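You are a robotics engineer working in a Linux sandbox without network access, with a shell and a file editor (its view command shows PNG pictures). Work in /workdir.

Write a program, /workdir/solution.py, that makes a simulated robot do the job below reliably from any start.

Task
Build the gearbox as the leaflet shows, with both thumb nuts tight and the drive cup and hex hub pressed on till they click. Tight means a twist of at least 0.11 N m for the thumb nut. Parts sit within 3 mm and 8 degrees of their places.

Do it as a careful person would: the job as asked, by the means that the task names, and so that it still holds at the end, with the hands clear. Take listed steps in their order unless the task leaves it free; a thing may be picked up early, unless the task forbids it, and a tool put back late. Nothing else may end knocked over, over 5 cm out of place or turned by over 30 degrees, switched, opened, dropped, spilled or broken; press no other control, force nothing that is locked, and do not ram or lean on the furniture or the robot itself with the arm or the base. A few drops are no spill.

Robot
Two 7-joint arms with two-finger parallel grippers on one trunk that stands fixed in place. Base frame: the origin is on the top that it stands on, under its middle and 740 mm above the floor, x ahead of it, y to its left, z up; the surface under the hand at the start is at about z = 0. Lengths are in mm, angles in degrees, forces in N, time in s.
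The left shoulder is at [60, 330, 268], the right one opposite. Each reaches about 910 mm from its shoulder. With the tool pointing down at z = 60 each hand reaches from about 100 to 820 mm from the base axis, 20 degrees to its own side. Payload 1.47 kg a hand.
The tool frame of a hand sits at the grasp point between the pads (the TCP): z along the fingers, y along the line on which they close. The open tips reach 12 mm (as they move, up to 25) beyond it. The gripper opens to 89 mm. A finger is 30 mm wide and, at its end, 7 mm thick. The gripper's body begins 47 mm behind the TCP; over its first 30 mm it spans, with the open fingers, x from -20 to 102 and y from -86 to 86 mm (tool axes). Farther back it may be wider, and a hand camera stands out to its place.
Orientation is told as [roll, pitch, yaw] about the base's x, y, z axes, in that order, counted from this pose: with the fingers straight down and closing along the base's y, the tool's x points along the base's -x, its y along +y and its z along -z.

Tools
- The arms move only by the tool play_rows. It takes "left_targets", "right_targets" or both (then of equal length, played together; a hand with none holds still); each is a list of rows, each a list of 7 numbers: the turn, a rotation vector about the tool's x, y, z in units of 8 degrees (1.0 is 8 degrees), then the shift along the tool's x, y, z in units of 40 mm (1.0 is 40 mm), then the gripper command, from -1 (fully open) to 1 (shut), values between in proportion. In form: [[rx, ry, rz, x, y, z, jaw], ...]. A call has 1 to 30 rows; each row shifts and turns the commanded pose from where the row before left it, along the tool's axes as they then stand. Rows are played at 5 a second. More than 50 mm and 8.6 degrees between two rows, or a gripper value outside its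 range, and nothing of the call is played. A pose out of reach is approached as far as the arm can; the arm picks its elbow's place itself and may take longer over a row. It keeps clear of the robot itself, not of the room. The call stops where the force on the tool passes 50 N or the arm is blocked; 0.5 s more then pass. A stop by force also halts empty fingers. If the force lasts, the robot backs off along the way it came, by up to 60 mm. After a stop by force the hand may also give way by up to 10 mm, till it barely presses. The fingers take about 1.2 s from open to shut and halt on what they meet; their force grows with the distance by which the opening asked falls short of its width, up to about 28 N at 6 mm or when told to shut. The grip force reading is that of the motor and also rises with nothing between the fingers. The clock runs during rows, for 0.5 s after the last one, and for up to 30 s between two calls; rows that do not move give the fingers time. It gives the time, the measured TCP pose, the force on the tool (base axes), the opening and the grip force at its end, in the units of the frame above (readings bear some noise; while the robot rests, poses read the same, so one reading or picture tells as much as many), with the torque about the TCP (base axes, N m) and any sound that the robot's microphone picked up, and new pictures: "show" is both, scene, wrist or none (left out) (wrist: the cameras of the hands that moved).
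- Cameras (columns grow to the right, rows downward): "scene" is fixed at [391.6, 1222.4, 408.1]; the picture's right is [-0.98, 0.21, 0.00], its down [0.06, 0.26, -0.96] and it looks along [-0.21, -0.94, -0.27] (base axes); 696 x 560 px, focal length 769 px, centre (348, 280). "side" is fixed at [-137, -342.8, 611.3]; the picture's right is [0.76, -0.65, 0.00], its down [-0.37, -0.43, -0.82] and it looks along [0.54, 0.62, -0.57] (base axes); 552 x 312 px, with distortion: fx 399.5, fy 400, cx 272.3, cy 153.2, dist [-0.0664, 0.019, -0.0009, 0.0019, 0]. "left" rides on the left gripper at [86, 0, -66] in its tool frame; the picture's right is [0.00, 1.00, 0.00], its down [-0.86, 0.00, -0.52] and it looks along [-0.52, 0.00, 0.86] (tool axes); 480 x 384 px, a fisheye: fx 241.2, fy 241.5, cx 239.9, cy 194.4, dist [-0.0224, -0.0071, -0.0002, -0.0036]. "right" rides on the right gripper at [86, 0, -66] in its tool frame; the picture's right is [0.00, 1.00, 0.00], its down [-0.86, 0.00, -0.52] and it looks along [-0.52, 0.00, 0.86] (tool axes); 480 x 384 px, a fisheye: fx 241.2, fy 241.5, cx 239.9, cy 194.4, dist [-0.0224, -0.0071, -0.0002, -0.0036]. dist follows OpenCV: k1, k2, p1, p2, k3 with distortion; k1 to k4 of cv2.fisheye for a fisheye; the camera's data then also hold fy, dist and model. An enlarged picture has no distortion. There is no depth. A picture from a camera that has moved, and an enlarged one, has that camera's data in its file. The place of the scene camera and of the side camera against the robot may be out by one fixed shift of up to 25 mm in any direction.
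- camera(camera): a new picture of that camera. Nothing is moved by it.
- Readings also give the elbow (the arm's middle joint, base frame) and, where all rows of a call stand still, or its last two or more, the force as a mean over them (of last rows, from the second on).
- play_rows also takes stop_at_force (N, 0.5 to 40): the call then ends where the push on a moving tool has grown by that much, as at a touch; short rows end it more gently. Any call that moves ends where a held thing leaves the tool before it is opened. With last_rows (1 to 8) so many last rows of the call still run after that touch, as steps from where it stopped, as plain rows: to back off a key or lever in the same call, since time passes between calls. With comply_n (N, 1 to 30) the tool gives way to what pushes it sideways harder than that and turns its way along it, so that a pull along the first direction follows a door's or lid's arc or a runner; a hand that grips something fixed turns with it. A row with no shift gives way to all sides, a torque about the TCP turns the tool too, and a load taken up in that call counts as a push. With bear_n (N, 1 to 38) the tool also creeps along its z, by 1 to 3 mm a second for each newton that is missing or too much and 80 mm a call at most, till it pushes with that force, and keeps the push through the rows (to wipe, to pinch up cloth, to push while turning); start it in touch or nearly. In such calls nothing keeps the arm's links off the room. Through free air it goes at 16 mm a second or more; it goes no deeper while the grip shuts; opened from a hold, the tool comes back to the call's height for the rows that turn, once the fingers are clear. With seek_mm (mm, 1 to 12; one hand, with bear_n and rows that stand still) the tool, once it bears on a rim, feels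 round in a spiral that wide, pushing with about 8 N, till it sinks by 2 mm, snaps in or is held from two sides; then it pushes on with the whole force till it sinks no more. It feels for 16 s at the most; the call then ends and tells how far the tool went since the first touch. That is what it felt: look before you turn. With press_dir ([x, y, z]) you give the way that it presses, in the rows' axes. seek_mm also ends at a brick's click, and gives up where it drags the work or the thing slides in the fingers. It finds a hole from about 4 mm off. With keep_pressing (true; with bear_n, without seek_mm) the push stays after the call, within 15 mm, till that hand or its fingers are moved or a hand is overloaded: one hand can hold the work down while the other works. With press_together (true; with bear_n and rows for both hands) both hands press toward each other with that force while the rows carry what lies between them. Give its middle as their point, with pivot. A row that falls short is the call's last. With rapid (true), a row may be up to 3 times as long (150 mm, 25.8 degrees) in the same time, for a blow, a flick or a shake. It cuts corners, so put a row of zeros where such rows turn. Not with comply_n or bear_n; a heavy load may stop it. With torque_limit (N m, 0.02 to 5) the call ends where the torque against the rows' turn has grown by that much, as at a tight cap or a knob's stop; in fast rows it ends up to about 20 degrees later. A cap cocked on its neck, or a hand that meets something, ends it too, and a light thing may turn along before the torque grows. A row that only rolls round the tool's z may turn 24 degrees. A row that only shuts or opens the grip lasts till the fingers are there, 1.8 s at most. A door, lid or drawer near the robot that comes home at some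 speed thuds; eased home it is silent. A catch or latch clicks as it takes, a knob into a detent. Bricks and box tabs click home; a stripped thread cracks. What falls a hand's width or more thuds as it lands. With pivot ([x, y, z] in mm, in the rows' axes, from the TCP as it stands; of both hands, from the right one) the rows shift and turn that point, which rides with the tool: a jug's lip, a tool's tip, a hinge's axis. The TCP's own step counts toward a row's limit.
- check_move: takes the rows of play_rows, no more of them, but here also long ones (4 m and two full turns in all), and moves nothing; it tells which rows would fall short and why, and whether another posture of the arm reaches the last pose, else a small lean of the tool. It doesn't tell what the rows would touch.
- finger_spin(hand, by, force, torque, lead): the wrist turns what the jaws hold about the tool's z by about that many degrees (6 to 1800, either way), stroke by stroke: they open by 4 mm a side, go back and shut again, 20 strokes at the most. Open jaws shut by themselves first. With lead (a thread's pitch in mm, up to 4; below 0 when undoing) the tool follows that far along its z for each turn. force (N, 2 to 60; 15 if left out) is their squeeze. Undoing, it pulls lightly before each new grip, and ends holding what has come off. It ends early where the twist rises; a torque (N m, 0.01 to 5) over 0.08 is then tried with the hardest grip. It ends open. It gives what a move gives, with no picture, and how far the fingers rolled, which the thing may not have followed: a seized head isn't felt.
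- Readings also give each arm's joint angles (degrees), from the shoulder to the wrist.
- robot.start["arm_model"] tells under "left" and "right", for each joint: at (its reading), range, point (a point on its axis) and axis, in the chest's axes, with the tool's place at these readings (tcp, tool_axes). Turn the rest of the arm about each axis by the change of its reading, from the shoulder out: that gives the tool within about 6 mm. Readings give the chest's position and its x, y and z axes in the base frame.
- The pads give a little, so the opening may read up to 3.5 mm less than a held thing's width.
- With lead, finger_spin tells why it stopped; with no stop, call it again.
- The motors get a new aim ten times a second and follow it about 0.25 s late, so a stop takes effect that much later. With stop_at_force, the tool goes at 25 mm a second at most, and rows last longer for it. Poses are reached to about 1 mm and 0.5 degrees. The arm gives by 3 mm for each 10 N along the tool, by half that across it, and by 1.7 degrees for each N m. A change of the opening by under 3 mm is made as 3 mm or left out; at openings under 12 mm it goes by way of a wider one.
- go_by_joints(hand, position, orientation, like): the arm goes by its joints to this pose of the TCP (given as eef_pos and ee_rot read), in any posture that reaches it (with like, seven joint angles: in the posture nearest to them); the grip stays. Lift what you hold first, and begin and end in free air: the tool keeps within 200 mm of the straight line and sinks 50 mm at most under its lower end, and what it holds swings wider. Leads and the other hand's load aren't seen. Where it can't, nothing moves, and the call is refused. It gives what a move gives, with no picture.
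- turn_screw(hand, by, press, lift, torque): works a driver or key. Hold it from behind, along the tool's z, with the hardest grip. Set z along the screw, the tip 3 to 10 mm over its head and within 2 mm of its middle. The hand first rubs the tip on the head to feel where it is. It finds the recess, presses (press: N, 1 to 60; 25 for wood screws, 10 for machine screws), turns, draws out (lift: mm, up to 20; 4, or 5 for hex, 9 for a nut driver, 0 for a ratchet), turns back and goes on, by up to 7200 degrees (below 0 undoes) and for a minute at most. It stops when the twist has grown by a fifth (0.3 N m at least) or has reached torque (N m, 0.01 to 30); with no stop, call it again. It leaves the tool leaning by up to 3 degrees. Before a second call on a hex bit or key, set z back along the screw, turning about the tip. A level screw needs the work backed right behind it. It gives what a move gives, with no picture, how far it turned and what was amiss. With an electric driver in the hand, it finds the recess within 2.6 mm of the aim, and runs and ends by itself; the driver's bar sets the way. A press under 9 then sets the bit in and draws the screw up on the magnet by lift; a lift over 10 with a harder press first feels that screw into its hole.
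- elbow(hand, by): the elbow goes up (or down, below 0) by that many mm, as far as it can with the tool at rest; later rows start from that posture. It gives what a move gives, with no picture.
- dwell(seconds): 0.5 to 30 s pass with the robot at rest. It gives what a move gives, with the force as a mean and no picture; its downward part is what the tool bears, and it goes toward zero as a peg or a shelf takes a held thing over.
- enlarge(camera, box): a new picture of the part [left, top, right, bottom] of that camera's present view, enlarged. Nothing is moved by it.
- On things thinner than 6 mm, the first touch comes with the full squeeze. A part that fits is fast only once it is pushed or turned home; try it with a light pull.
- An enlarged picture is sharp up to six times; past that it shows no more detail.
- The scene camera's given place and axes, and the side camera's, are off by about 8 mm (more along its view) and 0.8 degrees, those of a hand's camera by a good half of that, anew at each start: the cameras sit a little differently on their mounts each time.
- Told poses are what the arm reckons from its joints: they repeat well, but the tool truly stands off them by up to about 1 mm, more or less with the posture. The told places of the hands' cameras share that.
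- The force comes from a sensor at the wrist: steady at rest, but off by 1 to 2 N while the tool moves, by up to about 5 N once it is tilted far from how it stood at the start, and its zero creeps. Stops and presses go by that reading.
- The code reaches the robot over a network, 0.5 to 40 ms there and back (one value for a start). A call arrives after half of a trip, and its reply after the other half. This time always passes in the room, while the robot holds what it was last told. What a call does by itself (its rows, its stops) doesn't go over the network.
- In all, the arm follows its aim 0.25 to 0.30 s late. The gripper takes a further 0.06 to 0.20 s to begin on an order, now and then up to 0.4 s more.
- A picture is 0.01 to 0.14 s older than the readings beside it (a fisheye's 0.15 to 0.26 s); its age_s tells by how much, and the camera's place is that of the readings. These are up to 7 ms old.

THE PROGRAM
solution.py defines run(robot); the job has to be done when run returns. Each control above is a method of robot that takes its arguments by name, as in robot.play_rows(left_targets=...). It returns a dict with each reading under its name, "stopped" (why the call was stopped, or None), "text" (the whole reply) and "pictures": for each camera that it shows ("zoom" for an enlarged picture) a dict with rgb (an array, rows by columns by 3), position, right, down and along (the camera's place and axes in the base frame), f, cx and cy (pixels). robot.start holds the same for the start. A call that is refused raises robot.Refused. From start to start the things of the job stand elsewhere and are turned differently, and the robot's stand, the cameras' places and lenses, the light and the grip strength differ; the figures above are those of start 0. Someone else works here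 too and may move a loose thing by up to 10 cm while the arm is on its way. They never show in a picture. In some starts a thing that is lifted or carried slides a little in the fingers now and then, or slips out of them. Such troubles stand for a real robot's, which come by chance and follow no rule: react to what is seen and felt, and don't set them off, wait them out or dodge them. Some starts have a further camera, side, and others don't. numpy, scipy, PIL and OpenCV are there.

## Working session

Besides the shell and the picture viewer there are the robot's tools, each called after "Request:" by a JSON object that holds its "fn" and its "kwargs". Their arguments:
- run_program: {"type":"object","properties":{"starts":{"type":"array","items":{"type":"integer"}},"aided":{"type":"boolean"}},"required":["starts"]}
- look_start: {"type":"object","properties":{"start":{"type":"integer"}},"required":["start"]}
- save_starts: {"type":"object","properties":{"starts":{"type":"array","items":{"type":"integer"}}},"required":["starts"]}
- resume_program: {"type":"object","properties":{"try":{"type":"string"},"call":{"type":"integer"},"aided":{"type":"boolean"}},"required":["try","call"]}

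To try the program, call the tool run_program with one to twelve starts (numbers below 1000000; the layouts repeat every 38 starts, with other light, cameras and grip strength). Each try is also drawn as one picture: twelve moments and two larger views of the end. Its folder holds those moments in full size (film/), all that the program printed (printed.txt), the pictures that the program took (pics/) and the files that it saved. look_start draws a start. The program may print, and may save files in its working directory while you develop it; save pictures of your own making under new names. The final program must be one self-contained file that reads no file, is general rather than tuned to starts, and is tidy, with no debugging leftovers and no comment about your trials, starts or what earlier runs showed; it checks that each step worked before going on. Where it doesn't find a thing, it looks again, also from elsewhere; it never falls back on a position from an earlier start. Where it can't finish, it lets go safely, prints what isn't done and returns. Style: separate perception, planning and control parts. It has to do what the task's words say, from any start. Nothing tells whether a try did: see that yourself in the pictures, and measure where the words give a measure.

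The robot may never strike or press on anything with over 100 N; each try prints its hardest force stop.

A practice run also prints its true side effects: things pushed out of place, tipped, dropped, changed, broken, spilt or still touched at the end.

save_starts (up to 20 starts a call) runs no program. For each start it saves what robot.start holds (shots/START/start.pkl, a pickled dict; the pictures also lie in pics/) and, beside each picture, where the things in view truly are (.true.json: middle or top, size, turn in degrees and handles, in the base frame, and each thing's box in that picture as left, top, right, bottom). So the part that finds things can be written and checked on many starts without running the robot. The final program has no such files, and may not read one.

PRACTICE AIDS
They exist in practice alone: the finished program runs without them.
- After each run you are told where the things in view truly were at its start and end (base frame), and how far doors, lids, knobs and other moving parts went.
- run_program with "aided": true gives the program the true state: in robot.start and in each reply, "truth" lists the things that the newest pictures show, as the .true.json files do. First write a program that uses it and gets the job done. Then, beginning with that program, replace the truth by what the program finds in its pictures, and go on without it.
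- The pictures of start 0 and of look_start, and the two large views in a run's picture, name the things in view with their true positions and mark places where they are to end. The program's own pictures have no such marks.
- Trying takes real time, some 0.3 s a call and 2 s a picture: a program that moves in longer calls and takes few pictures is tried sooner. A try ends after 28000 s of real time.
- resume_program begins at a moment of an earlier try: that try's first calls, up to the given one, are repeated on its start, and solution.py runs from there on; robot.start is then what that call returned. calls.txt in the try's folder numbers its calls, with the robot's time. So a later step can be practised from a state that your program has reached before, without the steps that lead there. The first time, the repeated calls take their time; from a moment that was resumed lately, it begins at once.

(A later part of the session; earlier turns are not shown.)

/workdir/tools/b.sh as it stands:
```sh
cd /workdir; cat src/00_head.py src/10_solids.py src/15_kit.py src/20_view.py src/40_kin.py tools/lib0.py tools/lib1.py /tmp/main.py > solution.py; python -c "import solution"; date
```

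```bash
cd /workdir && cat tools/lib0.py tools/lib1.py /tmp/main.py
```

```text
import time, pickle, os
MOUNT=pose([86.3,0,-65.7],np.array([[0,1,0],[-.85584,0,-.51725],[-.51725,0,.85584]]).T)
def TD(p,yaw=0,tilt=0,roll=0): return pose(p)@turn('z',yaw)@turn('y',-tilt)@turn('x',roll)@TOOL_DOWN
class Dev:
    def __init__(s,robot):
        s.robot=robot; s.r=robot.start; s.pics=[]; s.cmd={h:s.pose(h) for h in HANDS}
        s.jaw={h:(1 if s.r[h+'_grasp_force']>10 else float(np.clip(1-2*s.r[h+'_grip_width']/88.8,-1,1))) for h in HANDS}
        am=robot.start.get('arm_model') or pickle.load(open('/workdir/shots/9/start.pkl','rb'))['arm_model']
        s.K={h:Kinematics(am[h],np.array([0,0,268.])) for h in HANDS}
    def pose(s,h): return tool_pose(s.r[h+'_eef_pos'],s.r[h+'_ee_rot'])
    def rows(s,h,T1,step=40,astep=8):
        T=s.cmd[h]; rv=six_of(inverse(T)@T1)[3:]; d=T1[:3,3]-T[:3,3]
        n=int(max(1,np.ceil(np.linalg.norm(d)/step),np.ceil(np.linalg.norm(rv)/astep)))
        out=[];Rk=T[:3,:3]
        for k in range(n):
            out.append(list(rv/n/8)+list(Rk.T@d/n/40)+[s.jaw[h]])
            Rk=Rk@Rotation.from_rotvec(rv/n,degrees=True).as_matrix()
        return [[float(x) for x in r] for r in out]
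    def call(s,h,name,**k):
        t=time.time(); s.r=getattr(s.robot,name)(**k); s.show(h,name,time.time()-t); return s.r
    def play(s,h,rows,**k): return s.call(h,'play_rows',**{h+'_targets':rows},**k)
    def show(s,h,name,dt=0):
        r=s.r
        print(f" {name[:6]} t={r['time_s']} ({dt:.1f})",h[0],r[h+'_eef_pos'],r[h+'_ee_rot'],'F',r.get(h+'_mean force',r[h+'_force']),'T',r[h+'_ft_torque'],'w',r[h+'_grip_width'],r[h+'_grasp_force'],'q',[round(x) for x in r[h+'_joint angles']] if name=='go_by_joints' else '','STOP:'+r['stopped'] if r['stopped'] else '',[l for l in r['text'].split('\n') if not l.startswith(('left_','right_','time_s','chest','head')) and 'joints allow' not in l] or '')
    def go(s,h,T,step=40,astep=8,still=0,**k):
        rows=s.rows(h,T,step,astep)+[[0]*6+[s.jaw[h]]]*still
        while rows:
            r=s.play(h,rows[:30],**k); rows=rows[30:]
            if r['stopped']: break
        s.cmd[h]=T
        if r['stopped'] or 'out of reach' in r['text']: s.sync(h)
        return r
    def dz(s,h,z,**k): return s.go(h,shift(z=z)@s.cmd[h],**k)
    def sync(s,h):
        s.call(h,'dwell',seconds=0.5); s.cmd[h]=s.pose(h)
    def ik(s,h,T):
        best=None
        for sw in (0,30,-30,60,-60):
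            q,ok=s.K[h].solve(T[None],s.K[h].seeds(T[None],sw))
            if ok[0] and s.K[h].slack(q)[0]>12: return q[0]
    def fly(s,h,T):
        q=s.ik(h,T)
        if q is None: print('NO IK'); return False
        try: s.call(h,'go_by_joints',hand=h,position=[float(x) for x in T[:3,3]],orientation=[float(x) for x in orientation_of(T)],like=[float(x) for x in q])
        except s.robot.Refused as e: print('REFUSED',e); return False
        print('     want',T[:3,3].round(1),q.round()); s.cmd[h]=T; return True
    def grip(s,h,w,**k):
        s.jaw[h]=float(np.clip(1-2*w/88.8,-1,1)); return s.play(h,[[0,0,0,0,0,0,s.jaw[h]]],**k)
    def shot(s,h,box=None,tag=''):
        r=s.robot.camera(camera=h) if box is None else s.robot.enlarge(camera=h,box=[float(x) for x in box])
        p=list(r['pictures'].values())[0]; p=dict(p); p['tag']=tag; p['hand']=h; p['read']={k:v for k,v in s.r.items() if k not in('pictures',)}; p['truth']=r.get('truth')
        s.pics.append(p); print('  pic',len(s.pics)-1,tag,p['f']); return p
    def zoom(s,h,X,rad,tag=''):
        if h in HANDS:
            C=s.pose(h)@MOUNT; c=apply(inverse(C),X); r=np.hypot(*c[:2]); th=np.arctan2(r,c[2]); th*=1-.0224*th**2-.0071*th**4
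            u=np.array([239.9,194.4])+241.2*th*c[:2]/r; w=241.2*rad/np.linalg.norm(c); W,H=480,384; wy=w
        else:
            p=s.robot.start['pictures'][h]; v=np.array(X)-p['position']; c=np.array([v@p['right'],v@p['down'],v@p['along']]); u=np.array([p['cx'],p['cy']])+p['f']*c[:2]/c[2]; H,W=p['rgb'].shape[:2]; wy=p['f']*rad/c[2]; w=wy*W/H
        b=[max(0,u[0]-w),max(0,u[1]-wy),min(W,u[0]+w),min(H,u[1]+wy)]
        if b[2]-b[0]<8 or b[3]-b[1]<8: print('not in view',tag); return
        return s.shot(h,b,tag)
    def look(s,h,X,dist,yaw,tilt=0,off=8):
        T=TD([0,0,0],yaw,tilt); a=np.radians(31.1-off)
        T[:3,3]=np.array(X)-T[:3,:3]@([-np.sin(a)*dist,0,np.cos(a)*dist]+MOUNT[:3,3])
        ok=s.fly(h,T)
        if ok: s.call(h,'dwell',seconds=0.5)
        return ok
    def save(s): pickle.dump(s.pics,open('pics.pkl','wb'))
np.set_printoptions(suppress=True,precision=2,linewidth=200)
CORR={'right':nudge(np.array([2.92,1.57,3.46,-0.4146,-0.039,0.382])+np.r_[0,.34,-.56,0,0,0]),'left':np.eye(4)}
def upright(P): return pose(P[:3,3])@turn('z',heading(P[:3,0]))
class Ex(Dev):
    def meas(s,h,shape,guess,spread,tag='',frame=None,block=(),rad=None,reaches=(1.5,.8,.4,.2,.15),spins=(0,),view=None,centre=None):
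        if view is None:
            p=s.zoom(h,apply(guess,shape.middle) if centre is None else centre,rad or max(22,shape.size*1.15),tag); view=View(p,CORR[h])
        bl=fingers(s.pose(h),s.r[h+'_grip_width'])+list(block); t=time.time()
        f=max((fit_shape(shape,[view],guess@turn('z',a),spread,reaches,frame,bl) for a in spins),key=lambda f:f.score)
        print(f'   FIT {shape.name} {f.score:.2f} n={f.count}',six_of(f.pose),'moved',six_of(inverse(guess)@f.pose),round(time.time()-t,2))
        s.pics[-1].setdefault('fits',[]).append((shape.name,f.pose,view.pose,[(b.name,P) for b,P in bl])); s.view=view
        return f.pose
    def servo(s,h,T,n=3,tol=.15):
        for i in range(n):
            err=T@inverse(s.pose(h)); e=six_of(inverse(s.pose(h))@T); print('   err',e)
            if np.linalg.norm(e[:3])<tol and np.linalg.norm(e[3:])<.15: break
            s.go(h,err@s.cmd[h],still=2)
    def pick(s,h,shape,guess,yaw,tip,w,spins=(0,),at=(0,0),hover=22,spread=(2,2,.5,.2,.2,5)):
        s.grip(h,w+14); c=apply(guess,[*at,0]); top=guess[2,3]+shape.height
        s.fly(h,TD([*c[:2],max(top+hover+25,110)],yaw)); s.go(h,TD([*c[:2],top+hover+25],yaw),still=2)
        P=s.meas(h,shape,guess,spread,'pick',spins=spins,reaches=(2.5,1.5,.8,.4,.2,.15)); c=apply(P,[*at,0])
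        if shape is COVER: yaw=yaw+wrap(heading(P[:3,0])-yaw,180)
        s.go(h,TD([*c[:2],top+hover+25],yaw)); T=TD([*c[:2],P[2,3]+tip+tip_reach(w)],yaw)
        s.go(h,T,step=15,still=2); s.servo(h,T,2,.3)
        s.grip(h,0); s.held=inverse(s.pose(h))@P; s.shape=shape; s.w=w
        s.dz(h,max(30,95-tip),step=20)
    def hover(s,h,goal,z):
        return shift(z=z)@goal@inverse(s.held)
    def inhand(s,h,spins=(0,)):
        T=s.pose(h); P=s.meas(h,s.shape,T@s.held,(1,.5,1,.5,2,1),'held',frame=T@shift(z=20),spins=spins); s.held=inverse(T)@P
    def align(s,h,goal):
        """tool pose that puts held on goal with the least turn"""
        T=s.pose(h); P=T@s.held
        if s.shape is COVER: return goal@inverse(s.held)
        return pose(goal[:3,3],turn_onto(P[:3,2],goal[:3,2])@P[:3,:3])@inverse(s.held)
    def down(s,h,z,force=4,step=1.5): return s.go(h,shift(z=-z)@s.cmd[h],step=step,stop_at_force=force)
    def truth(s):
        r=s.robot.camera(camera='scene')
        for t in r.get('truth') or []:
            if t['name']!='leaflet': print('    T',t['name'],t['centre'],t['yaw'],t['tilt'],t['foot_top_z'],{k:v for k,v in t.items() if k not in('name','centre','yaw','tilt','foot_top_z','size','box')} or '')
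def run(robot):
    import sys; sys.stdout=open('log.txt','w',buffering=1)
    d=Ex(robot); h='right'
    try: job(d,h)
    finally: d.save()
def corner(P,yaw,tilt,w):
    T=TD([0,0,0],yaw,tilt); T[:3,3]=np.array(P)-T[:3,:3]@[12*np.sign(tilt),0,tip_reach(w)-4]; return T
def job(d,h):
    Cv=pose([228.1,-89.7,10.1])@turn('z',-170.7); z=47.6; l='left'
    d.grip(l,20); H=corner(apply(Cv,[STUDS[1],0,39]),100,-50,5)
    d.fly(l,shift(0,60,60)@H); d.go(l,shift(0,0,25)@H); d.go(l,H,step=5,stop_at_force=4); d.grip(l,0); d.zoom(l,apply(Cv,[STUDS[1],0,39]),40,'hold')
    Cv=d.meas(h,COVER,Cv,(1,1,.5,.2,.2,1),'cover',rad=55,centre=apply(Cv,[-40,0,33]))
    c=apply(Cv,[STUDS[0],0,0]); y0=330; N=11; A=23
    T=TD([*c[:2],z+8+24.9],y0)
    d.play(h,[[0,0,-141/6/8,0,0,0,d.jaw[h]]]*6); d.cmd[h]=d.cmd[h]@turn('z',-141)
    d.go(h,T,step=8,still=1); op=1-2*25/88.8
    for k in range(12):
        print('STROKE',k)
        r=d.play(h,[[0]*6+[1]]+[[0,0,A/8,0,0,A*.8/360/40,1]]*N,torque_limit=.06); d.jaw[h]=1
        if r['stopped']: break
        z-=N*A*.8/360
        r=d.play(h,[[0]*6+[op]]+[[0,0,-A/8,0,0,dz/40,op] for dz in [-4,-4]+[0]*(N-4)+[4,4]])
    print('SEATED z',z); d.sync(h)
    for lim in (.03,.03,.03,.04,.05,.06,.06,.06):
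        r=d.play(h,[[0,0,3/8,0,0,0,1]]*12,torque_limit=lim); d.sync(h)
        if 'crack' in r['text']: break
    d.grip(h,25); d.sync(h); d.dz(h,25); d.grip(l,20); d.dz(l,40); d.fly(l,TD([400,270,300],180))
    back=wrap(d.r[h+'_ee_rot'][2]-189); n=int(abs(back)/22)+1; d.play(h,[[0,0,back/n/8,0,0,0,d.jaw[h]]]*n+[[0]*6+[d.jaw[h]]]*2); d.cmd[h]=d.cmd[h]@turn('z',back)
    Cv=d.meas(h,COVER,Cv,(1,1,.5,.2,.2,1),'cover',rad=55,centre=apply(Cv,[-40,0,33]))
    d.meas(h,NUT,Cv@shift(STUDS[0],0,33),(.3,.3,1,.3,.3,.1),'nut',view=d.view); d.dz(h,30)
    print('BEARINGS'); yaw=189
    for x,xy,top in zip(AXES,((301,124),(341,136),(353,95)),(50.5,37.5,50.5)):
        d.pick(h,BEARING,pose([*xy,13]),yaw-8,3,22); goal=shift(x,0,27)
        d.go(h,shift(z=55)@d.align(h,Cv@goal),step=40)
        if d.r[h+'_grip_width']<10: continue
        d.go(h,shift(z=36)@d.align(h,Cv@goal),step=25,still=2); d.inhand(h)
        Cv=d.meas(h,COVER,Cv,(1,1,.5,.2,.2,1),'cover',rad=55,centre=apply(Cv,[x*.5-20,0,33]),block=[(d.shape,d.pose(h)@d.held)])
        T=d.align(h,Cv@goal); d.go(h,shift(z=top-27+3)@T,step=10,still=1); d.down(h,top-27+4,5,2.5)
        print('   AT',six_of(inverse(Cv@goal)@d.pose(h)@d.held))
        d.grip(h,28); d.dz(h,60,step=20,still=1); d.zoom(h,(Cv@goal)[:3,3],50,'after')
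    print('HUB')
    P=np.array([[0.49,0.84,0.23,364.34],[0.1,0.22,-0.97,-80.95],[-0.87,0.5,0.03,8.0],[0,0,0,1]]); P[:3,:3]=Rotation.from_matrix(P[:3,:3]).as_matrix()
    ay=heading(P[:3,2]); d.grip(h,34); G=corner([*apply(P,[0,0,19])[:2],5.5],ay,-45,18)
    d.fly(h,shift(z=100)@G); d.go(h,shift(z=30)@G,still=2); P=d.meas(h,HUB,P,(1,1,.5,2,2,3),'hub')
    G=corner([*apply(P,[0,0,19])[:2],5.5],heading(P[:3,2]),-45,18); d.go(h,G,step=5,stop_at_force=4); d.grip(h,0); d.held=inverse(d.pose(h))@P; d.shape=HUB; d.w=18
    d.dz(h,100,still=2); d.inhand(h,spins=(0,15,30,45))
    goal=Cv@shift(AXES[2],0,50.5); T=goal@inverse(d.held); T=pose(goal[:3,3])@turn('z',80-heading(-T[:3,2]))@pose(-goal[:3,3])@T
    d.fly(h,shift(z=70)@T); d.go(h,shift(z=10)@T,still=2); d.inhand(h)
    Cv=d.meas(h,COVER,Cv,(1,1,.5,.2,.2,1),'cover',rad=60,centre=apply(Cv,[25,0,33]))
    goal=Cv@shift(AXES[2],0,50.5); T=d.align(h,goal); d.go(h,shift(z=3)@T,still=2); d.servo(h,shift(z=3)@T,1,.6); d.zoom(h,goal[:3,3],25,'over')
    for f in (3,6):
        d.down(h,18,f,1); print('   AT',six_of(inverse(goal)@d.pose(h)@d.held)); d.zoom(h,goal[:3,3],25,'on')
    d.grip(h,30); d.dz(h,35,still=1); d.zoom(h,goal[:3,3],35,'left'); d.truth()
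    d.dz(h,50); d.grip(h,0); d.fly(h,TD([*goal[:2,3],150],yaw)); d.go(h,TD([*goal[:2,3],60.5+24+24],yaw)); d.down(h,20,3,1.5)
    for f in (6,10,15,20,25,30,35):
        r=d.down(h,12,f,.6)
    d.dz(h,40,still=2); d.zoom(h,goal[:3,3],35,'pressed'); d.truth()
```

```bash
cd /workdir && python - <<'E'
s=open('/tmp/main.py').read()
s=s.replace("[[0,0,-A/8,0,0,dz/40,op] for dz in [-4,-4]+[0]*(N-4)+[4,4]])","[[0,0,-A/8,0,0,0,op]]*N)")
open('/tmp/main.py','w').write(s)
E
sh tools/b.sh; cp /tmp/main.py tools/exp_main.py
```

```text
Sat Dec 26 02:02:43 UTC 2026
```

Request:
{"fn": "resume_program", "kwargs": {"try": "012_start9", "call": 196, "aided": true}}

```text
start 9: the program ran to its end; ended at 442 s after 151 calls; force stops 1, the hardest at 53 N; side effects: none; picture: runs/015_start9/film.png
truly, at the start (base frame, mm): gearbox base middle [222.0, -91.0, 27.0], turned -171.0 degrees; skate bearing middle [301.0, 124.0, 17.0], turned -73.0 degrees; skate bearing middle [313.0, 84.0, 17.0], turned -73.0 degrees; skate bearing middle [325.0, 44.0, 17.0], turned -73.0 degrees; skate bearing middle [341.0, 136.0, 17.0], turned -73.0 degrees; skate bearing middle [353.0, 96.0, 17.0], turned -73.0 degrees; skate bearing middle [365.0, 56.0, 17.0], turned -73.0 degrees; input gear middle [325.0, -223.0, 28.0], turned -73.0 degrees; cluster gear middle [478.0, -115.0, 21.0], turned -44.0 degrees; output gear middle [389.0, -299.0, 28.0], turned 9.0 degrees; gearbox cover middle [176.0, 76.0, 16.0], turned 126.0 degrees; thumb nut middle [328.0, -327.0, 7.0], turned 175.0 degrees; thumb nut middle [174.0, -298.0, 7.0], turned 23.0 degrees; drive cup middle [380.0, -44.0, 8.0], turned -11.0 degrees; hex hub middle [367.0, -92.0, 8.0], turned 14.0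 degrees; leaflet middle [630.0, -69.0, 133.0], turned -90.0 degrees
truly, at the end (base frame, mm): gearbox base middle [228.0, -76.0, 27.0], turned -179.0 degrees; skate bearing middle [262.0, -75.0, 41.0], turned -81.0 degrees; skate bearing middle [231.0, -76.0, 41.0], turned -81.0 degrees; skate bearing middle [203.0, -51.0, 46.0], turned -73.0 degrees; input gear middle [262.0, -76.0, 33.0], turned -79.0 degrees; cluster gear middle [231.0, -76.0, 26.0], turned -52.0 degrees; output gear middle [200.0, -77.0, 33.0], turned -1.0 degrees; gearbox cover middle [228.0, -76.0, 26.0], turned -179.0 degrees; thumb nut middle [291.0, -75.0, 51.0], turned -54.0 degrees; thumb nut middle [174.0, -298.0, 7.0], turned 23.0 degrees; drive cup middle [380.0, -44.0, 8.0], turned -11.0 degrees; hex hub middle [201.0, -97.0, 51.0], turned 7.0 degrees; gear rack middle [245.0, -255.0, 6.0], turned -90.0 degrees; bearing rack middle [333.0, 89.0, 9.0], turned -74.0 degrees; rod end middle [360.0, 380.0, 27.0], turned -90.0 degrees; peg stand middle [360.0, 380.0, 9.0], turned -90.0 degrees
```

```bash
cd /workdir; cut -c1-230 runs/015_start9/log.txt
```

```text
 play_r t=210.7 (1.3) l [463.0, 4.8, 345.4] [0.0, -0.1, 0.0] F [0.05, -0.08, -0.06] T [0.01, 0.0, 0.0] w 20.0 0.0 q   
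 go_by_ t=215.6 (4.2) l [161.5, -32.3, 131.5] [0.1, 49.9, 100.1] F [-0.1, 3.9, -2.7] T [-0.7, -0.07, -0.07] w 20.0 0.0 q [48, -22, 33, 162, 148, 16, -140]  
     want [161.5 -32.4 131.5] [  51.  -22.   30.  161.  149.   15. -143.]
 play_r t=216.8 (0.9) l [162.0, -92.4, 96.8] [0.2, 49.9, 100.2] F [-0.2, 4.2, -3.1] T [-0.75, -0.07, -0.08] w 20.0 0.1 q   
 play_r t=218.3 (1.2) l [161.8, -92.6, 71.6] [0.2, 49.9, 100.2] F [-0.2, 4.0, -2.9] T [-0.72, -0.07, -0.08] w 20.0 0.0 q   
 play_r t=219.7 (2.5) l [161.8, -92.6, 71.5] [0.2, 49.9, 100.2] F [-0.17, 3.9, -2.86] T [-0.73, -0.07, -0.08] w 4.8 26.3 q   
  pic 0 hold 646.2
  pic 1 cover 650.6
   FIT cover 0.51 n=1047 [ 228.45  -89.62    9.86   -0.04    0.01 -170.74] moved [-0.35 -0.02 -0.24 -0.01 -0.03 -0.04] 0.12
 play_r t=221.6 (8.5) r [287.8, -79.7, 108.7] [-0.2, 0.3, -29.8] F [0.0, 0.6, 0.5] T [-0.1, 0.0, 0.01] w 23.6 0.0 q   
 play_r t=223.2 (4.4) r [288.0, -80.3, 81.2] [-0.1, -0.1, -30.1] F [-0.1, 0.3, 0.6] T [-0.05, -0.02, 0.02] w 23.6 0.0 q   
STROKE 0
 play_r t=227.0 (16.3) r [288.4, -80.1, 80.7] [0.0, 0.1, 76.7] F [-1.0, -0.4, 4.3] T [-0.07, 0.08, 0.01] w 18.0 27.9 q   
 play_r t=230.8 (15.1) r [288.0, -79.7, 79.7] [-0.1, -0.2, -29.6] F [-0.1, 0.6, 0.4] T [-0.09, -0.02, 0.0] w 24.8 0.0 q   
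STROKE 1
 play_r t=234.9 (18.7) r [287.8, -80.2, 79.0] [0.1, 0.0, 76.9] F [-0.6, 0.4, 0.6] T [-0.04, -0.07, 0.02] w 17.6 28.1 q   
 play_r t=238.3 (11.4) r [287.5, -80.4, 78.2] [-0.3, 0.0, -29.8] F [0.5, 0.7, 0.4] T [-0.09, 0.07, 0.01] w 24.8 0.0 q   
STROKE 2
 play_r t=242.8 (15.9) r [287.9, -80.3, 78.0] [0.0, 0.2, 77.0] F [-0.2, 0.5, 0.5] T [-0.05, -0.03, 0.02] w 18.0 27.7 q   
 play_r t=246.1 (9.0) r [288.0, -79.9, 77.7] [0.0, -0.2, -29.7] F [0.1, 0.1, 0.3] T [-0.01, -0.01, 0.02] w 24.8 0.1 q   
STROKE 3
 play_r t=249.7 (14.1) r [288.0, -80.4, 77.1] [0.1, 0.1, 77.0] F [-0.2, 0.6, 0.9] T [-0.07, 0.0, 0.01] w 17.2 28.0 q   
 play_r t=252.9 (10.3) r [287.9, -80.4, 76.1] [0.0, -0.1, -29.7] F [0.3, 0.5, 0.6] T [-0.07, 0.03, 0.01] w 24.4 0.1 q   
STROKE 4
 play_r t=254.3 (5.3) r [288.0, -80.6, 76.2] [0.1, 0.0, -34.8] F [-0.2, 0.3, 0.6] T [0.0, -0.06, 0.01] w 18.0 28.2 q  STOP:stopped in row 3 (right hand): the torque grew by the amount asked; the commanded pose is now the measured 
SEATED z 45.3511111111111
 dwell t=255.3 (3.2) r [288.0, -80.7, 76.2] [0.0, 0.0, -34.9] F [-0.36, 0.31, 0.56] T [-0.01, -0.07, 0.02] w 18.0 28.0 q   
 play_r t=258.3 (13.0) r [288.1, -80.7, 76.1] [0.0, 0.0, -71.2] F [-0.1, 0.4, 0.4] T [-0.05, -0.01, 0.01] w 18.0 28.5 q   
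 dwell t=259.3 (3.3) r [288.1, -80.7, 76.1] [0.0, 0.0, -71.2] F [-0.09, 0.31, 0.54] T [-0.05, -0.01, 0.0] w 18.0 28.0 q   
 play_r t=263.9 (15.8) r [288.2, -80.7, 76.0] [0.0, 0.0, -107.1] F [-0.3, 0.5, 0.6] T [-0.06, -0.01, 0.02] w 18.0 28.7 q   
 dwell t=264.9 (3.7) r [288.2, -80.7, 76.0] [0.0, 0.0, -107.1] F [-0.18, 0.38, 0.6] T [-0.07, -0.02, 0.01] w 18.0 27.7 q   
 play_r t=269.4 (15.0) r [288.2, -80.8, 75.9] [0.0, 0.0, -138.2] F [0.0, -0.2, 0.7] T [0.0, 0.01, -0.01] w 18.0 27.7 q  STOP:stopped in row 12 (right hand): the torque grew by the amount asked; the commanded pose is now the measur
 dwell t=270.4 (3.2) r [288.2, -80.8, 75.9] [0.0, 0.0, -138.2] F [0.04, -0.12, 0.77] T [-0.01, 0.01, 0.0] w 18.0 27.6 q   
 play_r t=274.9 (17.7) r [288.3, -80.9, 75.9] [0.0, 0.0, -174.4] F [-0.6, 0.5, 0.7] T [-0.08, -0.05, 0.01] w 18.0 27.6 q   
 dwell t=275.9 (5.0) r [288.3, -80.9, 75.9] [0.0, 0.0, -174.3] F [-0.33, 0.41, 0.84] T [-0.08, -0.02, 0.0] w 18.0 27.9 q   
 play_r t=278.9 (18.6) r [288.2, -81.0, 76.0] [0.0, 0.0, 149.7] F [-0.2, 0.1, 1.1] T [-0.04, -0.01, 0.03] w 18.0 28.1 q   
 dwell t=279.9 (7.1) r [288.2, -81.0, 76.0] [0.0, 0.0, 149.7] F [-0.18, 0.12, 1.05] T [-0.05, -0.03, 0.01] w 18.0 27.5 q   
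 play_r t=282.9 (18.1) r [288.2, -81.0, 75.9] [0.0, 0.0, 113.7] F [-0.1, 0.1, 0.8] T [-0.02, 0.0, 0.0] w 18.0 28.3 q   
 dwell t=283.9 (7.2) r [288.2, -81.0, 75.9] [0.0, 0.0, 113.8] F [0.0, 0.13, 0.82] T [-0.02, 0.01, 0.0] w 18.0 28.0 q   
 play_r t=286.9 (20.6) r [288.1, -81.1, 75.8] [0.0, 0.0, 77.8] F [-0.2, 0.6, 0.3] T [-0.09, -0.03, 0.01] w 18.0 28.2 q   
 dwell t=287.9 (7.6) r [288.1, -81.1, 75.8] [0.0, 0.0, 77.8] F [-0.08, 0.5, 0.27] T [-0.1, -0.03, 0.0] w 18.0 27.7 q   
 play_r t=291.2 (21.7) r [288.1, -81.1, 75.7] [0.0, -0.1, 41.5] F [-0.3, 0.6, 0.5] T [-0.08, -0.04, 0.03] w 18.0 27.4 q   
 dwell t=292.2 (7.5) r [288.1, -81.1, 75.7] [0.0, -0.1, 41.5] F [-0.32, 0.49, 0.53] T [-0.07, -0.05, 0.01] w 18.0 28.3 q   
 play_r t=293.2 (6.2) r [288.1, -81.1, 75.7] [0.0, -0.1, 41.5] F [-0.23, 0.45, 0.49] T [-0.08, -0.05, 0.01] w 24.8 0.2 q   
 dwell t=294.2 (5.4) r [288.1, -81.1, 75.7] [0.0, -0.1, 41.5] F [-0.22, 0.48, 0.46] T [-0.08, -0.03, 0.02] w 24.8 0.0 q   
 play_r t=295.0 (6.1) r [287.7, -80.7, 101.8] [0.0, -0.2, 41.5] F [0.0, 0.2, 0.8] T [-0.04, -0.02, 0.01] w 24.8 0.0 q   
 play_r t=296.2 (3.0) l [161.8, -92.5, 71.5] [0.1, 49.9, 100.1] F [-0.15, 3.8, -2.81] T [-0.7, -0.07, -0.08] w 20.0 0.1 q   
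 play_r t=296.9 (0.7) l [161.9, -92.6, 111.4] [0.1, 49.9, 100.1] F [-0.1, 3.8, -2.1] T [-0.64, -0.05, -0.08] w 20.0 0.0 q   
 go_by_ t=301.7 (4.6) l [400.5, 270.7, 300.5] [0.1, 0.1, -180.0] F [0.1, -0.5, -0.2] T [0.08, 0.02, 0.0] w 20.0 0.0 q [9, -26, 1, 130, 0, 76, 10]  
     want [400. 270. 300.] [ 10. -26.   0. 130.   0.  76.  10.]
 play_r t=304.1 (2.1) r [288.2, -80.7, 101.0] [0.0, 0.1, -170.9] F [-0.03, 0.45, 0.3] T [-0.08, -0.01, 0.0] w 24.8 0.1 q   
  pic 2 cover 616.6
   FIT cover 0.51 n=1024 [ 228.5   -90.53    9.7    -0.06   -0.01 -171.6 ] moved [ 0.09  0.91 -0.16  0.01 -0.01 -0.86] 0.12
   FIT thumb nut 0.34 n=141 [ 287.84  -81.82   43.02   -0.06   -0.01 -171.6 ] moved [ 0.05  0.05  0.36 -0.   -0.    0.  ] 0.01
 play_r t=305.1 (0.8) r [288.3, -80.9, 130.8] [0.0, 0.1, -171.0] F [-0.5, -0.2, -0.4] T [0.02, -0.06, 0.01] w 24.8 0.0 q   
BEARINGS
 play_r t=306.1 (0.8) r [288.3, -80.9, 130.6] [-0.1, 0.2, -171.0] F [0.02, 0.27, 0.28] T [-0.05, -0.03, 0.01] w 36.0 0.1 q   
 go_by_ t=307.6 (1.4) r [300.8, 124.2, 110.2] [0.2, -0.2, -179.1] F [-0.1, 0.0, 0.2] T [0.0, -0.01, 0.0] w 36.0 0.0 q [62, 17, 0, 116, 0, 47, 61]  
     want [301. 124. 110.] [ 62.  17.   0. 116.  -0.  47.  61.]
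 play_r t=308.9 (1.1) r [301.2, 123.9, 67.1] [-0.1, -0.1, -179.1] F [0.24, 0.33, 0.29] T [-0.04, 0.0, 0.01] w 36.0 0.1 q   
  pic 3 pick 1534.8
   FIT bearing 0.85 n=292 [301.17 123.91  12.95   0.    -0.     0.  ] moved [ 0.17 -0.09 -0.05  0.   -0.    0.  ] 0.01
 play_r t=309.7 (0.8) r [301.1, 123.7, 66.9] [0.0, -0.1, -179.1] F [0.2, 0.1, 0.4] T [-0.03, 0.02, 0.01] w 36.0 0.2 q   
 play_r t=311.1 (1.0) r [301.1, 123.9, 41.2] [0.0, -0.2, -179.1] F [0.41, 0.48, 0.3] T [-0.06, 0.05, 0.01] w 36.0 0.0 q   
   err [ 0.08 -0.01  0.33 -0.    0.2  -0.1 ]
 play_r t=312.2 (1.6) r [301.4, 124.1, 40.5] [0.0, 0.3, -179.1] F [0.27, 0.36, 0.64] T [-0.05, 0.01, 0.01] w 36.0 0.1 q   
   err [-0.23  0.19 -0.37  0.   -0.3  -0.1 ]
 play_r t=313.4 (0.9) r [301.4, 124.2, 41.5] [-0.1, -0.1, -178.6] F [-0.01, 0.36, 0.31] T [-0.06, -0.02, 0.01] w 36.0 0.0 q   
 play_r t=314.8 (1.4) r [301.4, 124.2, 41.6] [-0.1, -0.1, -178.6] F [-0.02, 0.36, 0.38] T [-0.07, -0.01, 0.01] w 21.2 28.2 q   
 play_r t=316.3 (2.3) r [301.3, 123.5, 132.9] [-0.1, -0.1, -178.6] F [-0.2, 0.6, 0.3] T [-0.1, -0.05, 0.0] w 21.2 28.1 q   
 play_r t=318.1 (2.6) r [260.0, -85.9, 119.7] [-0.1, -0.1, -178.6] F [0.4, 0.0, -0.1] T [-0.01, 0.03, 0.0] w 21.2 28.0 q   
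 play_r t=319.3 (1.4) r [260.0, -85.7, 101.4] [-0.1, -0.1, -178.6] F [0.37, 0.58, 0.18] T [-0.07, 0.0, 0.0] w 21.2 27.9 q   
  pic 4 held 1267.7
   FIT bearing 0.88 n=284 [259.81 -86.03  72.76   0.14   0.09   0.  ] moved [ 0.04 -0.03  0.02  0.14  0.09  0.  ] 0.02
  pic 5 cover 578.4
   FIT cover 0.54 n=752 [ 228.54  -90.67    9.83   -0.13   -0.01 -171.56] moved [-0.02  0.14  0.13 -0.01 -0.05  0.05] 0.11
 play_r t=320.4 (1.4) r [259.6, -85.2, 91.5] [-0.1, -0.1, -178.5] F [0.1, -0.1, 0.3] T [0.01, 0.0, 0.01] w 21.2 27.6 q   
 play_r t=323.1 (14.6) r [259.8, -85.5, 69.4] [-0.1, -0.1, -178.6] F [0.3, 0.1, -0.2] T [-0.02, 0.02, 0.0] w 21.2 27.8 q  STOP:stopped in row 11 (right hand): the force on the tool changed by as much as was asked; the commanded po
 dwell t=324.1 (4.5) r [259.9, -85.3, 69.5] [-0.1, -0.1, -178.6] F [0.35, 0.1, -0.26] T [-0.02, 0.0, 0.01] w 21.2 27.5 q   
   AT [ -0.28  -0.41   4.08   0.01   0.23 171.56]
 play_r t=325.3 (2.6) r [259.9, -85.3, 69.5] [-0.1, -0.1, -178.6] F [0.32, 0.09, -0.18] T [-0.02, 0.01, 0.01] w 27.6 0.1 q   
 play_r t=326.7 (1.3) r [259.8, -85.2, 129.8] [-0.1, -0.1, -178.6] F [0.0, 0.1, 0.6] T [-0.02, -0.02, 0.01] w 27.6 0.0 q   
  pic 6 after 810.1
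 play_r t=327.6 (1.0) r [259.8, -85.2, 129.7] [-0.1, -0.1, -178.6] F [0.01, 0.01, 0.54] T [-0.03, -0.01, 0.01] w 35.6 0.1 q   
 go_by_ t=329.5 (1.9) r [340.9, 136.2, 109.3] [-0.1, -0.1, -179.0] F [-0.5, 0.1, 0.2] T [0.0, -0.1, 0.02] w 35.6 0.0 q [60, 22, -1, 109, 0, 49, 58]  
     want [341. 136. 110.] [ 59.  22.   0. 109.  -0.  49.  58.]
 play_r t=330.9 (0.9) r [341.5, 135.9, 66.8] [-0.1, -0.1, -179.1] F [0.38, -0.09, 0.21] T [0.03, 0.02, 0.01] w 35.6 0.0 q   
  pic 7 pick 1532.1
   FIT bearing 0.85 n=292 [341.42 135.67  13.04   0.     0.01  -0.  ] moved [ 0.42 -0.33  0.04  0.    0.01 -0.  ] 0.01
 play_r t=331.6 (0.6) r [341.5, 135.9, 67.0] [-0.2, -0.1, -179.1] F [0.4, -0.3, 0.4] T [0.04, 0.04, 0.01] w 35.6 0.0 q   
 play_r t=333.0 (1.0) r [341.3, 135.4, 40.8] [-0.1, -0.1, -179.1] F [0.1, 0.08, 0.08] T [0.03, -0.01, 0.0] w 35.6 0.0 q   
   err [ 0.12 -0.27 -0.16 -0.1   0.1  -0.1 ]
 play_r t=334.2 (0.7) r [341.4, 135.5, 40.9] [-0.2, -0.1, -179.1] F [0.13, -0.17, 0.05] T [0.05, 0.02, 0.0] w 35.6 0.1 q   
   err [ 0.02 -0.17 -0.06 -0.2   0.1  -0.1 ]
 play_r t=335.4 (0.8) r [341.5, 136.6, 41.0] [0.4, 0.3, -178.6] F [0.33, -0.16, 0.59] T [0.02, 0.04, 0.01] w 35.6 0.0 q   
 play_r t=336.7 (1.2) r [341.5, 136.6, 40.9] [0.4, 0.3, -178.6] F [0.33, -0.17, 0.6] T [0.01, 0.03, 0.0] w 21.2 27.9 q   
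 play_r t=338.3 (1.7) r [341.9, 136.3, 133.2] [0.4, 0.3, -178.6] F [0.2, 0.3, 0.4] T [-0.05, 0.02, 0.01] w 21.2 28.2 q   
 play_r t=340.2 (2.3) r [228.9, -89.6, 119.5] [0.4, 0.4, -178.6] F [0.2, 0.4, 0.5] T [-0.08, 0.03, 0.0] w 21.2 27.6 q   
 play_r t=341.4 (1.8) r [228.4, -90.4, 100.7] [0.4, 0.3, -178.6] F [0.32, 0.37, 0.47] T [-0.02, 0.0, 0.01] w 21.2 28.0 q   
  pic 8 held 1258.4
   FIT bearing 0.87 n=278 [228.5  -90.47  72.93  -0.03   0.06  -0.01] moved [ 0.19  0.86  0.09 -0.03  0.05 -0.01] 0.02
  pic 9 cover 533.9
   FIT cover 0.50 n=901 [ 228.48  -90.3    10.04   -0.17    0.04 -171.42] moved [-0.   -0.37  0.21 -0.03 -0.03  0.14] 0.11
 play_r t=342.9 (2.0) r [228.3, -90.0, 78.3] [0.5, 0.3, -178.6] F [0.2, 0.5, 0.5] T [-0.07, 0.0, 0.0] w 21.2 28.0 q   
 play_r t=344.8 (8.7) r [229.1, -89.9, 68.4] [0.4, 0.3, -178.6] F [0.1, -0.4, 1.5] T [0.05, 0.05, 0.02] w 21.2 28.7 q  STOP:stopped in row 6 (right hand): the force on the tool changed by as much as was asked; the commanded pose n
 dwell t=345.8 (8.9) r [229.1, -90.6, 68.4] [0.4, 0.3, -178.6] F [0.25, 0.16, 0.72] T [0.05, 0.04, 0.01] w 21.2 27.5 q   
   AT [ -0.6    0.46   3.59   0.08  -0.08 171.41]
 play_r t=347.4 (6.0) r [229.1, -90.6, 68.4] [0.4, 0.3, -178.6] F [0.35, -0.12, 0.36] T [0.03, 0.04, 0.0] w 27.6 0.1 q   
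 play_r t=348.7 (1.1) r [228.8, -90.7, 128.2] [0.4, 0.4, -178.6] F [-0.1, 0.1, 0.2] T [-0.02, -0.04, 0.0] w 27.6 0.1 q   
  pic 10 after 806.3
 play_r t=349.9 (0.7) r [228.8, -90.7, 128.2] [0.4, 0.4, -178.6] F [-0.13, 0.18, 0.28] T [-0.04, -0.05, 0.0] w 35.6 0.1 q   
 go_by_ t=352.4 (2.4) r [352.9, 94.4, 110.0] [0.0, -0.1, -179.1] F [-0.3, 0.0, 0.8] T [-0.02, -0.07, 0.01] w 35.6 0.1 q [55, 17, 0, 116, 0, 47, 54]  
     want [353.  95. 110.] [ 55.  17.   0. 116.  -0.  47.  54.]
 play_r t=354.5 (1.8) r [352.6, 95.3, 67.2] [0.0, -0.1, -179.1] F [0.14, -0.19, 0.37] T [0.05, -0.03, 0.0] w 35.6 0.1 q   
  pic 11 pick 1529.4
   FIT bearing 0.86 n=291 [353.29  95.54  12.96   0.    -0.     0.  ] moved [ 0.29  0.54 -0.04  0.   -0.    0.  ] 0.01
 play_r t=355.3 (0.8) r [352.6, 95.2, 67.1] [0.0, -0.1, -179.1] F [-0.1, -0.5, 0.2] T [0.05, -0.03, 0.01] w 35.6 0.1 q   
 play_r t=356.7 (1.4) r [353.0, 95.5, 40.8] [0.0, -0.1, -179.1] F [0.34, 0.1, 0.79] T [-0.01, 0.02, 0.01] w 35.6 0.1 q   
   err [ 0.29 -0.04 -0.08 -0.    0.1  -0.1 ]
 play_r t=357.9 (1.0) r [353.0, 95.5, 41.0] [0.0, -0.1, -179.1] F [0.25, 0.06, 0.93] T [-0.02, 0.03, 0.01] w 35.6 0.1 q   
   err [ 0.29 -0.04  0.12 -0.    0.1  -0.1 ]
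 play_r t=359.0 (1.1) r [354.0, 95.6, 41.0] [0.1, 0.4, -178.6] F [0.18, -0.45, 0.56] T [0.09, 0.02, 0.0] w 35.6 0.0 q   
 play_r t=360.4 (1.7) r [354.0, 95.6, 41.1] [0.1, 0.4, -178.6] F [0.3, -0.52, 0.46] T [0.07, 0.01, 0.0] w 21.2 27.7 q   
 play_r t=362.0 (2.0) r [353.7, 95.2, 133.2] [0.1, 0.4, -178.6] F [-0.2, -0.1, 0.1] T [-0.01, -0.05, 0.0] w 21.2 28.1 q   
 play_r t=364.1 (2.8) r [198.5, -95.5, 119.9] [0.1, 0.4, -178.6] F [-0.1, 0.3, 0.5] T [-0.05, -0.03, 0.01] w 10.4 5.9 q   
 play_r t=364.7 (1.9) r [199.0, -94.7, 115.4] [0.1, 0.4, -178.6] F [0.0, 0.0, 0.2] T [0.0, -0.02, 0.01] w 0.0 22.6 q  STOP:stopped in row 1 (right hand): the held thing left the tool; the commanded pose is now the measured one ['s
 dwell t=365.7 (0.7) r [199.1, -94.7, 115.4] [0.1, 0.4, -178.6] F [-0.03, -0.14, 0.32] T [0.04, -0.01, 0.01] w 0.0 22.8 q   
  pic 12 held 1265.8
   FIT bearing 0.11 n=18 [198.33 -94.77  87.3   -0.    -0.01   0.  ] moved [-0.06 -0.02  0.04 -0.   -0.01  0.  ] 0.01
  pic 13 cover 538.9
   FIT cover 0.54 n=1099 [ 229.02  -90.28   10.35   -0.16    0.08 -171.47] moved [-0.53  0.05  0.31 -0.02  0.01 -0.05] 0.1
 play_r t=367.2 (1.4) r [198.8, -94.7, 91.2] [0.1, 0.4, -178.6] F [0.2, -0.1, 0.1] T [0.0, 0.01, 0.01] w 0.0 23.5 q   
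 play_r t=368.8 (3.9) r [199.1, -94.5, 84.7] [0.1, 0.4, -178.6] F [-0.1, -0.2, 0.2] T [0.01, -0.04, 0.01] w 0.0 21.8 q  STOP:stopped in row 5 (right hand): the force on the tool changed by as much as was asked; the commanded pose 
 dwell t=369.8 (4.7) r [199.0, -94.6, 84.7] [0.1, 0.4, -178.6] F [0.03, -0.28, 0.25] T [0.02, -0.01, 0.01] w 0.0 22.5 q   
   AT [ -0.07  -0.27  19.19   0.17  -0.08 171.47]
 play_r t=371.1 (4.8) r [199.0, -95.3, 84.7] [0.1, 0.4, -178.6] F [0.33, -0.5, 0.66] T [0.04, 0.04, 0.01] w 28.1 0.1 q   
 play_r t=372.5 (0.9) r [198.6, -94.9, 144.9] [0.1, 0.4, -178.6] F [-0.2, 0.1, 0.0] T [-0.04, -0.05, -0.01] w 28.1 0.1 q   
  pic 14 after 871.7
HUB
 play_r t=373.5 (0.7) r [198.6, -94.9, 144.9] [0.1, 0.4, -178.6] F [-0.2, 0.08, 0.13] T [-0.04, -0.05, 0.0] w 34.0 0.0 q   
 go_by_ t=377.9 (3.1) r [370.8, -105.8, 128.6] [-0.2, 45.1, -76.5] F [-0.1, -0.6, 0.9] T [-0.07, -0.06, 0.0] w 34.0 0.0 q [20, -4, -5, 147, 59, 55, -132]  
     want [ 370.3 -105.6  128.8] [  15.   -5.    0.  147.   59.   55. -132.]
 play_r t=379.3 (1.4) r [370.3, -105.8, 59.4] [-0.3, 45.1, -76.5] F [0.29, -0.44, 0.23] T [-0.05, -0.04, 0.01] w 34.0 0.1 q   
  pic 15 hub 1588.8
   FIT hex hub 0.85 n=212 [363.53 -81.62   7.85  72.64  54.34 -36.68] moved [-0.33 -0.9   0.45  0.19  0.14  0.02] 0.01
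 play_r t=381.3 (1.4) r [369.7, -105.5, 29.1] [-0.3, 45.1, -76.5] F [0.4, -0.4, 0.6] T [-0.07, 0.01, 0.06] w 34.0 0.0 q   
 play_r t=383.1 (1.3) r [369.7, -105.5, 29.1] [-0.3, 45.1, -76.5] F [0.41, -0.41, 0.79] T [-0.07, 0.0, 0.06] w 19.6 28.3 q   
 play_r t=384.6 (1.5) r [370.2, -106.7, 129.1] [0.0, 45.0, -76.6] F [-0.4, -0.37, 0.98] T [-0.06, -0.08, -0.04] w 19.6 28.3 q   
  pic 16 held 1269.6
   FIT hex hub 0.85 n=206 [364.1  -82.53 107.67  72.48  53.74 -36.77] moved [ 0.07 -0.13 -0.31 -0.27 -0.28  0.04] 0.05
 go_by_ t=388.2 (3.8) r [202.4, -74.4, 156.0] [-0.1, -43.1, -99.5] F [0.0, 1.1, 0.8] T [-0.02, -0.04, 0.01] w 19.6 27.5 q [60, 7, 8, 124, -9, 92, -9]  
     want [202.1 -74.6 156.5] [ 68.   7.   0. 123.  -8.  92.  -9.]
 play_r t=389.6 (4.4) r [202.4, -74.8, 97.0] [-0.2, -43.4, -99.6] F [0.21, 1.12, -0.1] T [-0.02, -0.03, 0.02] w 19.6 27.8 q   
  pic 17 held 1273.3
   FIT hex hub 0.84 n=210 [198.87 -95.18  71.27  -0.23  -0.01 -69.46] moved [ 0.15  0.33 -0.22 -0.04  0.02  0.1 ] 0.01
  pic 18 cover 441.7
   FIT cover 0.23 n=876 [ 228.85  -90.27   10.43   -0.17    0.06 -171.39] moved [ 0.16 -0.03  0.07  0.01 -0.01  0.08] 0.11
 play_r t=390.9 (7.6) r [201.4, -74.7, 90.4] [-0.2, -43.1, -99.6] F [0.34, 1.13, -0.04] T [-0.11, -0.01, 0.0] w 19.6 27.9 q   
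   err [ 0.44  0.19  0.42  0.03 -0.08 -0.03]
 play_r t=392.1 (6.2) r [201.4, -75.0, 89.2] [-0.2, -43.0, -99.6] F [0.34, 1.15, 0.59] T [-0.06, 0.0, -0.01] w 19.6 27.9 q   
  pic 19 over 1175.8
 play_r t=393.8 (8.2) r [201.8, -74.5, 86.1] [-0.2, -43.0, -99.6] F [0.2, 0.9, 1.2] T [-0.03, -0.02, 0.01] w 19.6 27.7 q  STOP:stopped in row 6 (right hand): the force on the tool changed by as much as was asked; the commanded pos
 dwell t=394.8 (6.1) r [201.8, -74.5, 86.1] [-0.2, -43.0, -99.6] F [0.11, 0.87, 1.13] T [-0.03, -0.03, 0.02] w 19.6 28.2 q   
   AT [ -0.28  -0.24  -0.76  -0.03   0.21 101.93]
  pic 20 on 1167.8
 play_r t=396.1 (8.6) r [202.1, -74.0, 86.0] [-0.2, -43.0, -99.6] F [0.3, 1.0, 1.1] T [-0.07, 0.0, -0.01] w 19.6 28.2 q  STOP:stopped in row 4 (right hand): the force on the tool changed by as much as was asked; the commanded pose
 dwell t=397.1 (7.0) r [202.1, -74.0, 86.0] [-0.2, -43.0, -99.6] F [0.17, 0.98, 0.92] T [-0.06, -0.04, 0.02] w 19.6 28.3 q   
   AT [ -0.65  -0.69  -0.86  -0.03   0.21 101.93]
  pic 21 on 1174.2
 play_r t=398.1 (4.7) r [202.1, -74.0, 86.0] [-0.2, -43.1, -99.6] F [0.2, 0.91, 0.53] T [-0.05, -0.02, 0.0] w 30.0 0.0 q   
 play_r t=399.1 (0.8) r [201.8, -74.2, 120.8] [-0.2, -43.2, -99.6] F [0.1, 0.9, 0.4] T [-0.06, -0.02, 0.0] w 30.0 0.2 q   
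  pic 22 left 883.4
    T gearbox base [225.0, -85.0, 27.0] -176.0 0 [0.0, 54.0] 
    T skate bearing [259.0, -82.0, 41.0] -78.0 0 [38.0, 45.0] 
    T skate bearing [228.0, -84.0, 41.0] -78.0 0 [38.0, 45.0] 
    T skate bearing [199.0, -61.0, 46.0] -70.0 0 [43.0, 50.0] 
    T input gear [260.0, -82.0, 33.0] -75.0 0 [5.0, 60.0] 
    T cluster gear [229.0, -84.0, 26.0] -48.0 0 [5.0, 47.0] 
    T output gear [197.0, -87.0, 33.0] 4.0 0 [5.0, 60.0] 
    T gearbox cover [225.0, -84.0, 26.0] -176.0 0 [10.0, 43.0] 
    T thumb nut [288.0, -80.0, 51.0] -51.0 0 [45.0, 58.0] 
    T thumb nut [174.0, -298.0, 7.0] 23.0 0 [0.0, 13.0] 
    T drive cup [380.0, -44.0, 8.0] -11.0 90 [0.0, 16.0] 
    T hex hub [199.0, -105.0, 51.0] 7.0 88 [42.0, 60.0] 
    T gear rack [245.0, -255.0, 6.0] -90.0 0 [0.0, 11.0] 
    T bearing rack [333.0, 89.0, 9.0] -74.0 0 [0.0, 17.0] 
    T rod end [360.0, 380.0, 27.0] -90.0 0 [13.0, 40.0] 
    T peg stand [360.0, 380.0, 9.0] -90.0 0 [0.0, 17.0] 
 play_r t=400.1 (0.7) r [202.2, -74.1, 170.7] [-0.2, -43.1, -99.5] F [-0.2, 1.0, 0.4] T [-0.07, -0.06, 0.04] w 30.0 0.0 q   
 play_r t=401.5 (1.2) r [202.3, -74.1, 170.7] [-0.2, -43.1, -99.5] F [-0.29, 0.9, 0.31] T [-0.06, -0.08, 0.05] w 0.0 22.3 q   
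 go_by_ t=403.4 (1.6) r [198.0, -94.6, 150.3] [-0.1, -0.2, -170.9] F [0.4, -0.3, 0.9] T [0.04, 0.04, 0.01] w 0.0 22.1 q [58, -35, 2, 161, 2, 54, 49]  
     want [198.1 -95.  150. ] [ 60. -35.   0. 161.  -0.  54.  51.]
 play_r t=404.4 (0.8) r [198.2, -95.0, 108.5] [-0.1, -0.3, -171.0] F [0.2, 0.4, 1.0] T [-0.06, -0.01, 0.02] w 0.0 22.3 q   
 play_r t=407.7 (3.3) r [198.0, -94.9, 88.6] [-0.1, -0.2, -170.9] F [0.0, 0.1, 0.5] T [-0.02, -0.03, 0.01] w 0.0 22.3 q   
 play_r t=411.5 (13.0) r [199.0, -94.9, 83.0] [-0.1, -0.2, -170.9] F [0.0, -0.1, 1.8] T [-0.03, -0.02, 0.01] w 0.0 22.0 q  STOP:stopped in row 16 (right hand): the force on the tool changed by as much as was asked; the commanded p
 dwell t=412.5 (9.3) r [197.8, -94.7, 83.2] [-0.1, -0.2, -170.9] F [0.16, -0.09, 1.16] T [-0.01, 0.01, 0.01] w 0.0 22.3 q   
 play_r t=415.0 (25.2) r [198.4, -93.7, 83.1] [-0.3, 0.0, -170.9] F [0.3, 0.0, 2.7] T [-0.01, 0.04, 0.02] w 0.0 22.1 q  STOP:stopped in row 10 (right hand): the force on the tool changed by as much as was asked; the commanded pose
 dwell t=416.0 (9.4) r [198.1, -94.4, 82.9] [-0.3, 0.0, -170.9] F [0.5, -0.23, 3.17] T [0.02, 0.06, 0.02] w 0.0 22.4 q   
 play_r t=419.6 (39.2) r [199.3, -92.6, 82.6] [-0.1, 0.2, -170.8] F [-0.3, -1.6, 4.1] T [-0.04, -0.04, 0.01] w 0.0 22.1 q  STOP:stopped in row 15 (right hand): the force on the tool changed by as much as was asked; the commanded p
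 dwell t=420.6 (10.3) r [199.4, -92.5, 82.6] [-0.1, 0.2, -170.8] F [-0.24, -1.49, 4.07] T [-0.04, -0.04, 0.02] w 0.0 22.4 q   
 play_r t=424.8 (43.2) r [200.1, -91.2, 82.7] [-0.4, 0.4, -170.8] F [0.7, -1.7, 4.4] T [-0.04, 0.05, 0.02] w 0.0 22.2 q  STOP:stopped in row 18 (right hand): the force on the tool changed by as much as was asked; the commanded pos
 dwell t=425.8 (10.3) r [199.6, -91.5, 82.8] [-0.5, 0.5, -170.8] F [0.8, -0.67, 3.77] T [-0.02, -0.01, 0.02] w 0.0 21.8 q   
 play_r t=430.5 (49.4) r [201.4, -89.6, 82.5] [-0.6, 0.7, -170.8] F [0.1, -1.7, 4.2] T [-0.09, 0.05, 0.02] w 0.0 22.0 q  STOP:stopped in row 20 (right hand): the force on the tool changed by as much as was asked; the commanded pos
 dwell t=431.5 (10.1) r [201.4, -89.5, 82.5] [-0.7, 0.7, -170.8] F [0.09, -1.68, 4.44] T [-0.06, 0.05, 0.02] w 0.0 22.1 q   
 play_r t=436.1 (46.8) r [202.6, -86.2, 81.4] [-1.0, 0.9, -170.7] F [-3.4, -6.9, 29.9] T [-0.24, 0.22, 0.04] w 0.0 22.0 q   
 play_r t=439.9 (41.4) r [204.9, -82.9, 82.7] [-1.2, 0.9, -170.6] F [-0.9, -1.9, 6.4] T [-0.11, 0.03, 0.02] w 0.0 0.1 q  STOP:stopped in row 17 (right hand): the force on the tool passed its limit at 53 N (the readings are from af
 dwell t=440.9 (9.3) r [205.0, -82.6, 82.7] [-1.4, 1.0, -170.6] F [-0.74, -1.62, 6.71] T [-0.11, 0.06, 0.02] w 0.0 0.0 q   ['stops so far: 1, the hardest at 53 N']
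 play_r t=442.1 (5.5) r [204.8, -83.5, 120.6] [-1.4, 1.0, -170.7] F [-0.33, -0.68, 1.04] T [-0.01, -0.03, 0.01] w 0.0 0.1 q   ['stops so far: 1, the hardest at 53 N']
  pic 23 pressed 1012.4
    T gearbox base [228.0, -76.0, 27.0] -179.0 0 [0.0, 54.0] 
    T skate bearing [262.0, -75.0, 41.0] -81.0 0 [38.0, 45.0] 
    T skate bearing [231.0, -76.0, 41.0] -81.0 0 [38.0, 45.0] 
    T skate bearing [203.0, -51.0, 46.0] -73.0 0 [43.0, 50.0] 
    T input gear [262.0, -76.0, 33.0] -79.0 0 [5.0, 60.0] 
    T cluster gear [231.0, -76.0, 26.0] -52.0 0 [5.0, 47.0] 
    T output gear [200.0, -77.0, 33.0] -1.0 0 [5.0, 60.0] 
    T gearbox cover [228.0, -76.0, 26.0] -179.0 0 [10.0, 43.0] 
    T thumb nut [291.0, -75.0, 51.0] -54.0 0 [45.0, 58.0] 
    T thumb nut [174.0, -298.0, 7.0] 23.0 0 [0.0, 13.0] 
    T drive cup [380.0, -44.0, 8.0] -11.0 90 [0.0, 16.0] 
    T hex hub [201.0, -97.0, 51.0] 7.0 88 [42.0, 60.0] 
    T gear rack [245.0, -255.0, 6.0] -90.0 0 [0.0, 11.0] 
    T bearing rack [333.0, 89.0, 9.0] -74.0 0 [0.0, 17.0] 
    T rod end [360.0, 380.0, 27.0] -90.0 0 [13.0, 40.0] 
    T peg stand [360.0, 380.0, 9.0] -90.0 0 [0.0, 17.0] 
```

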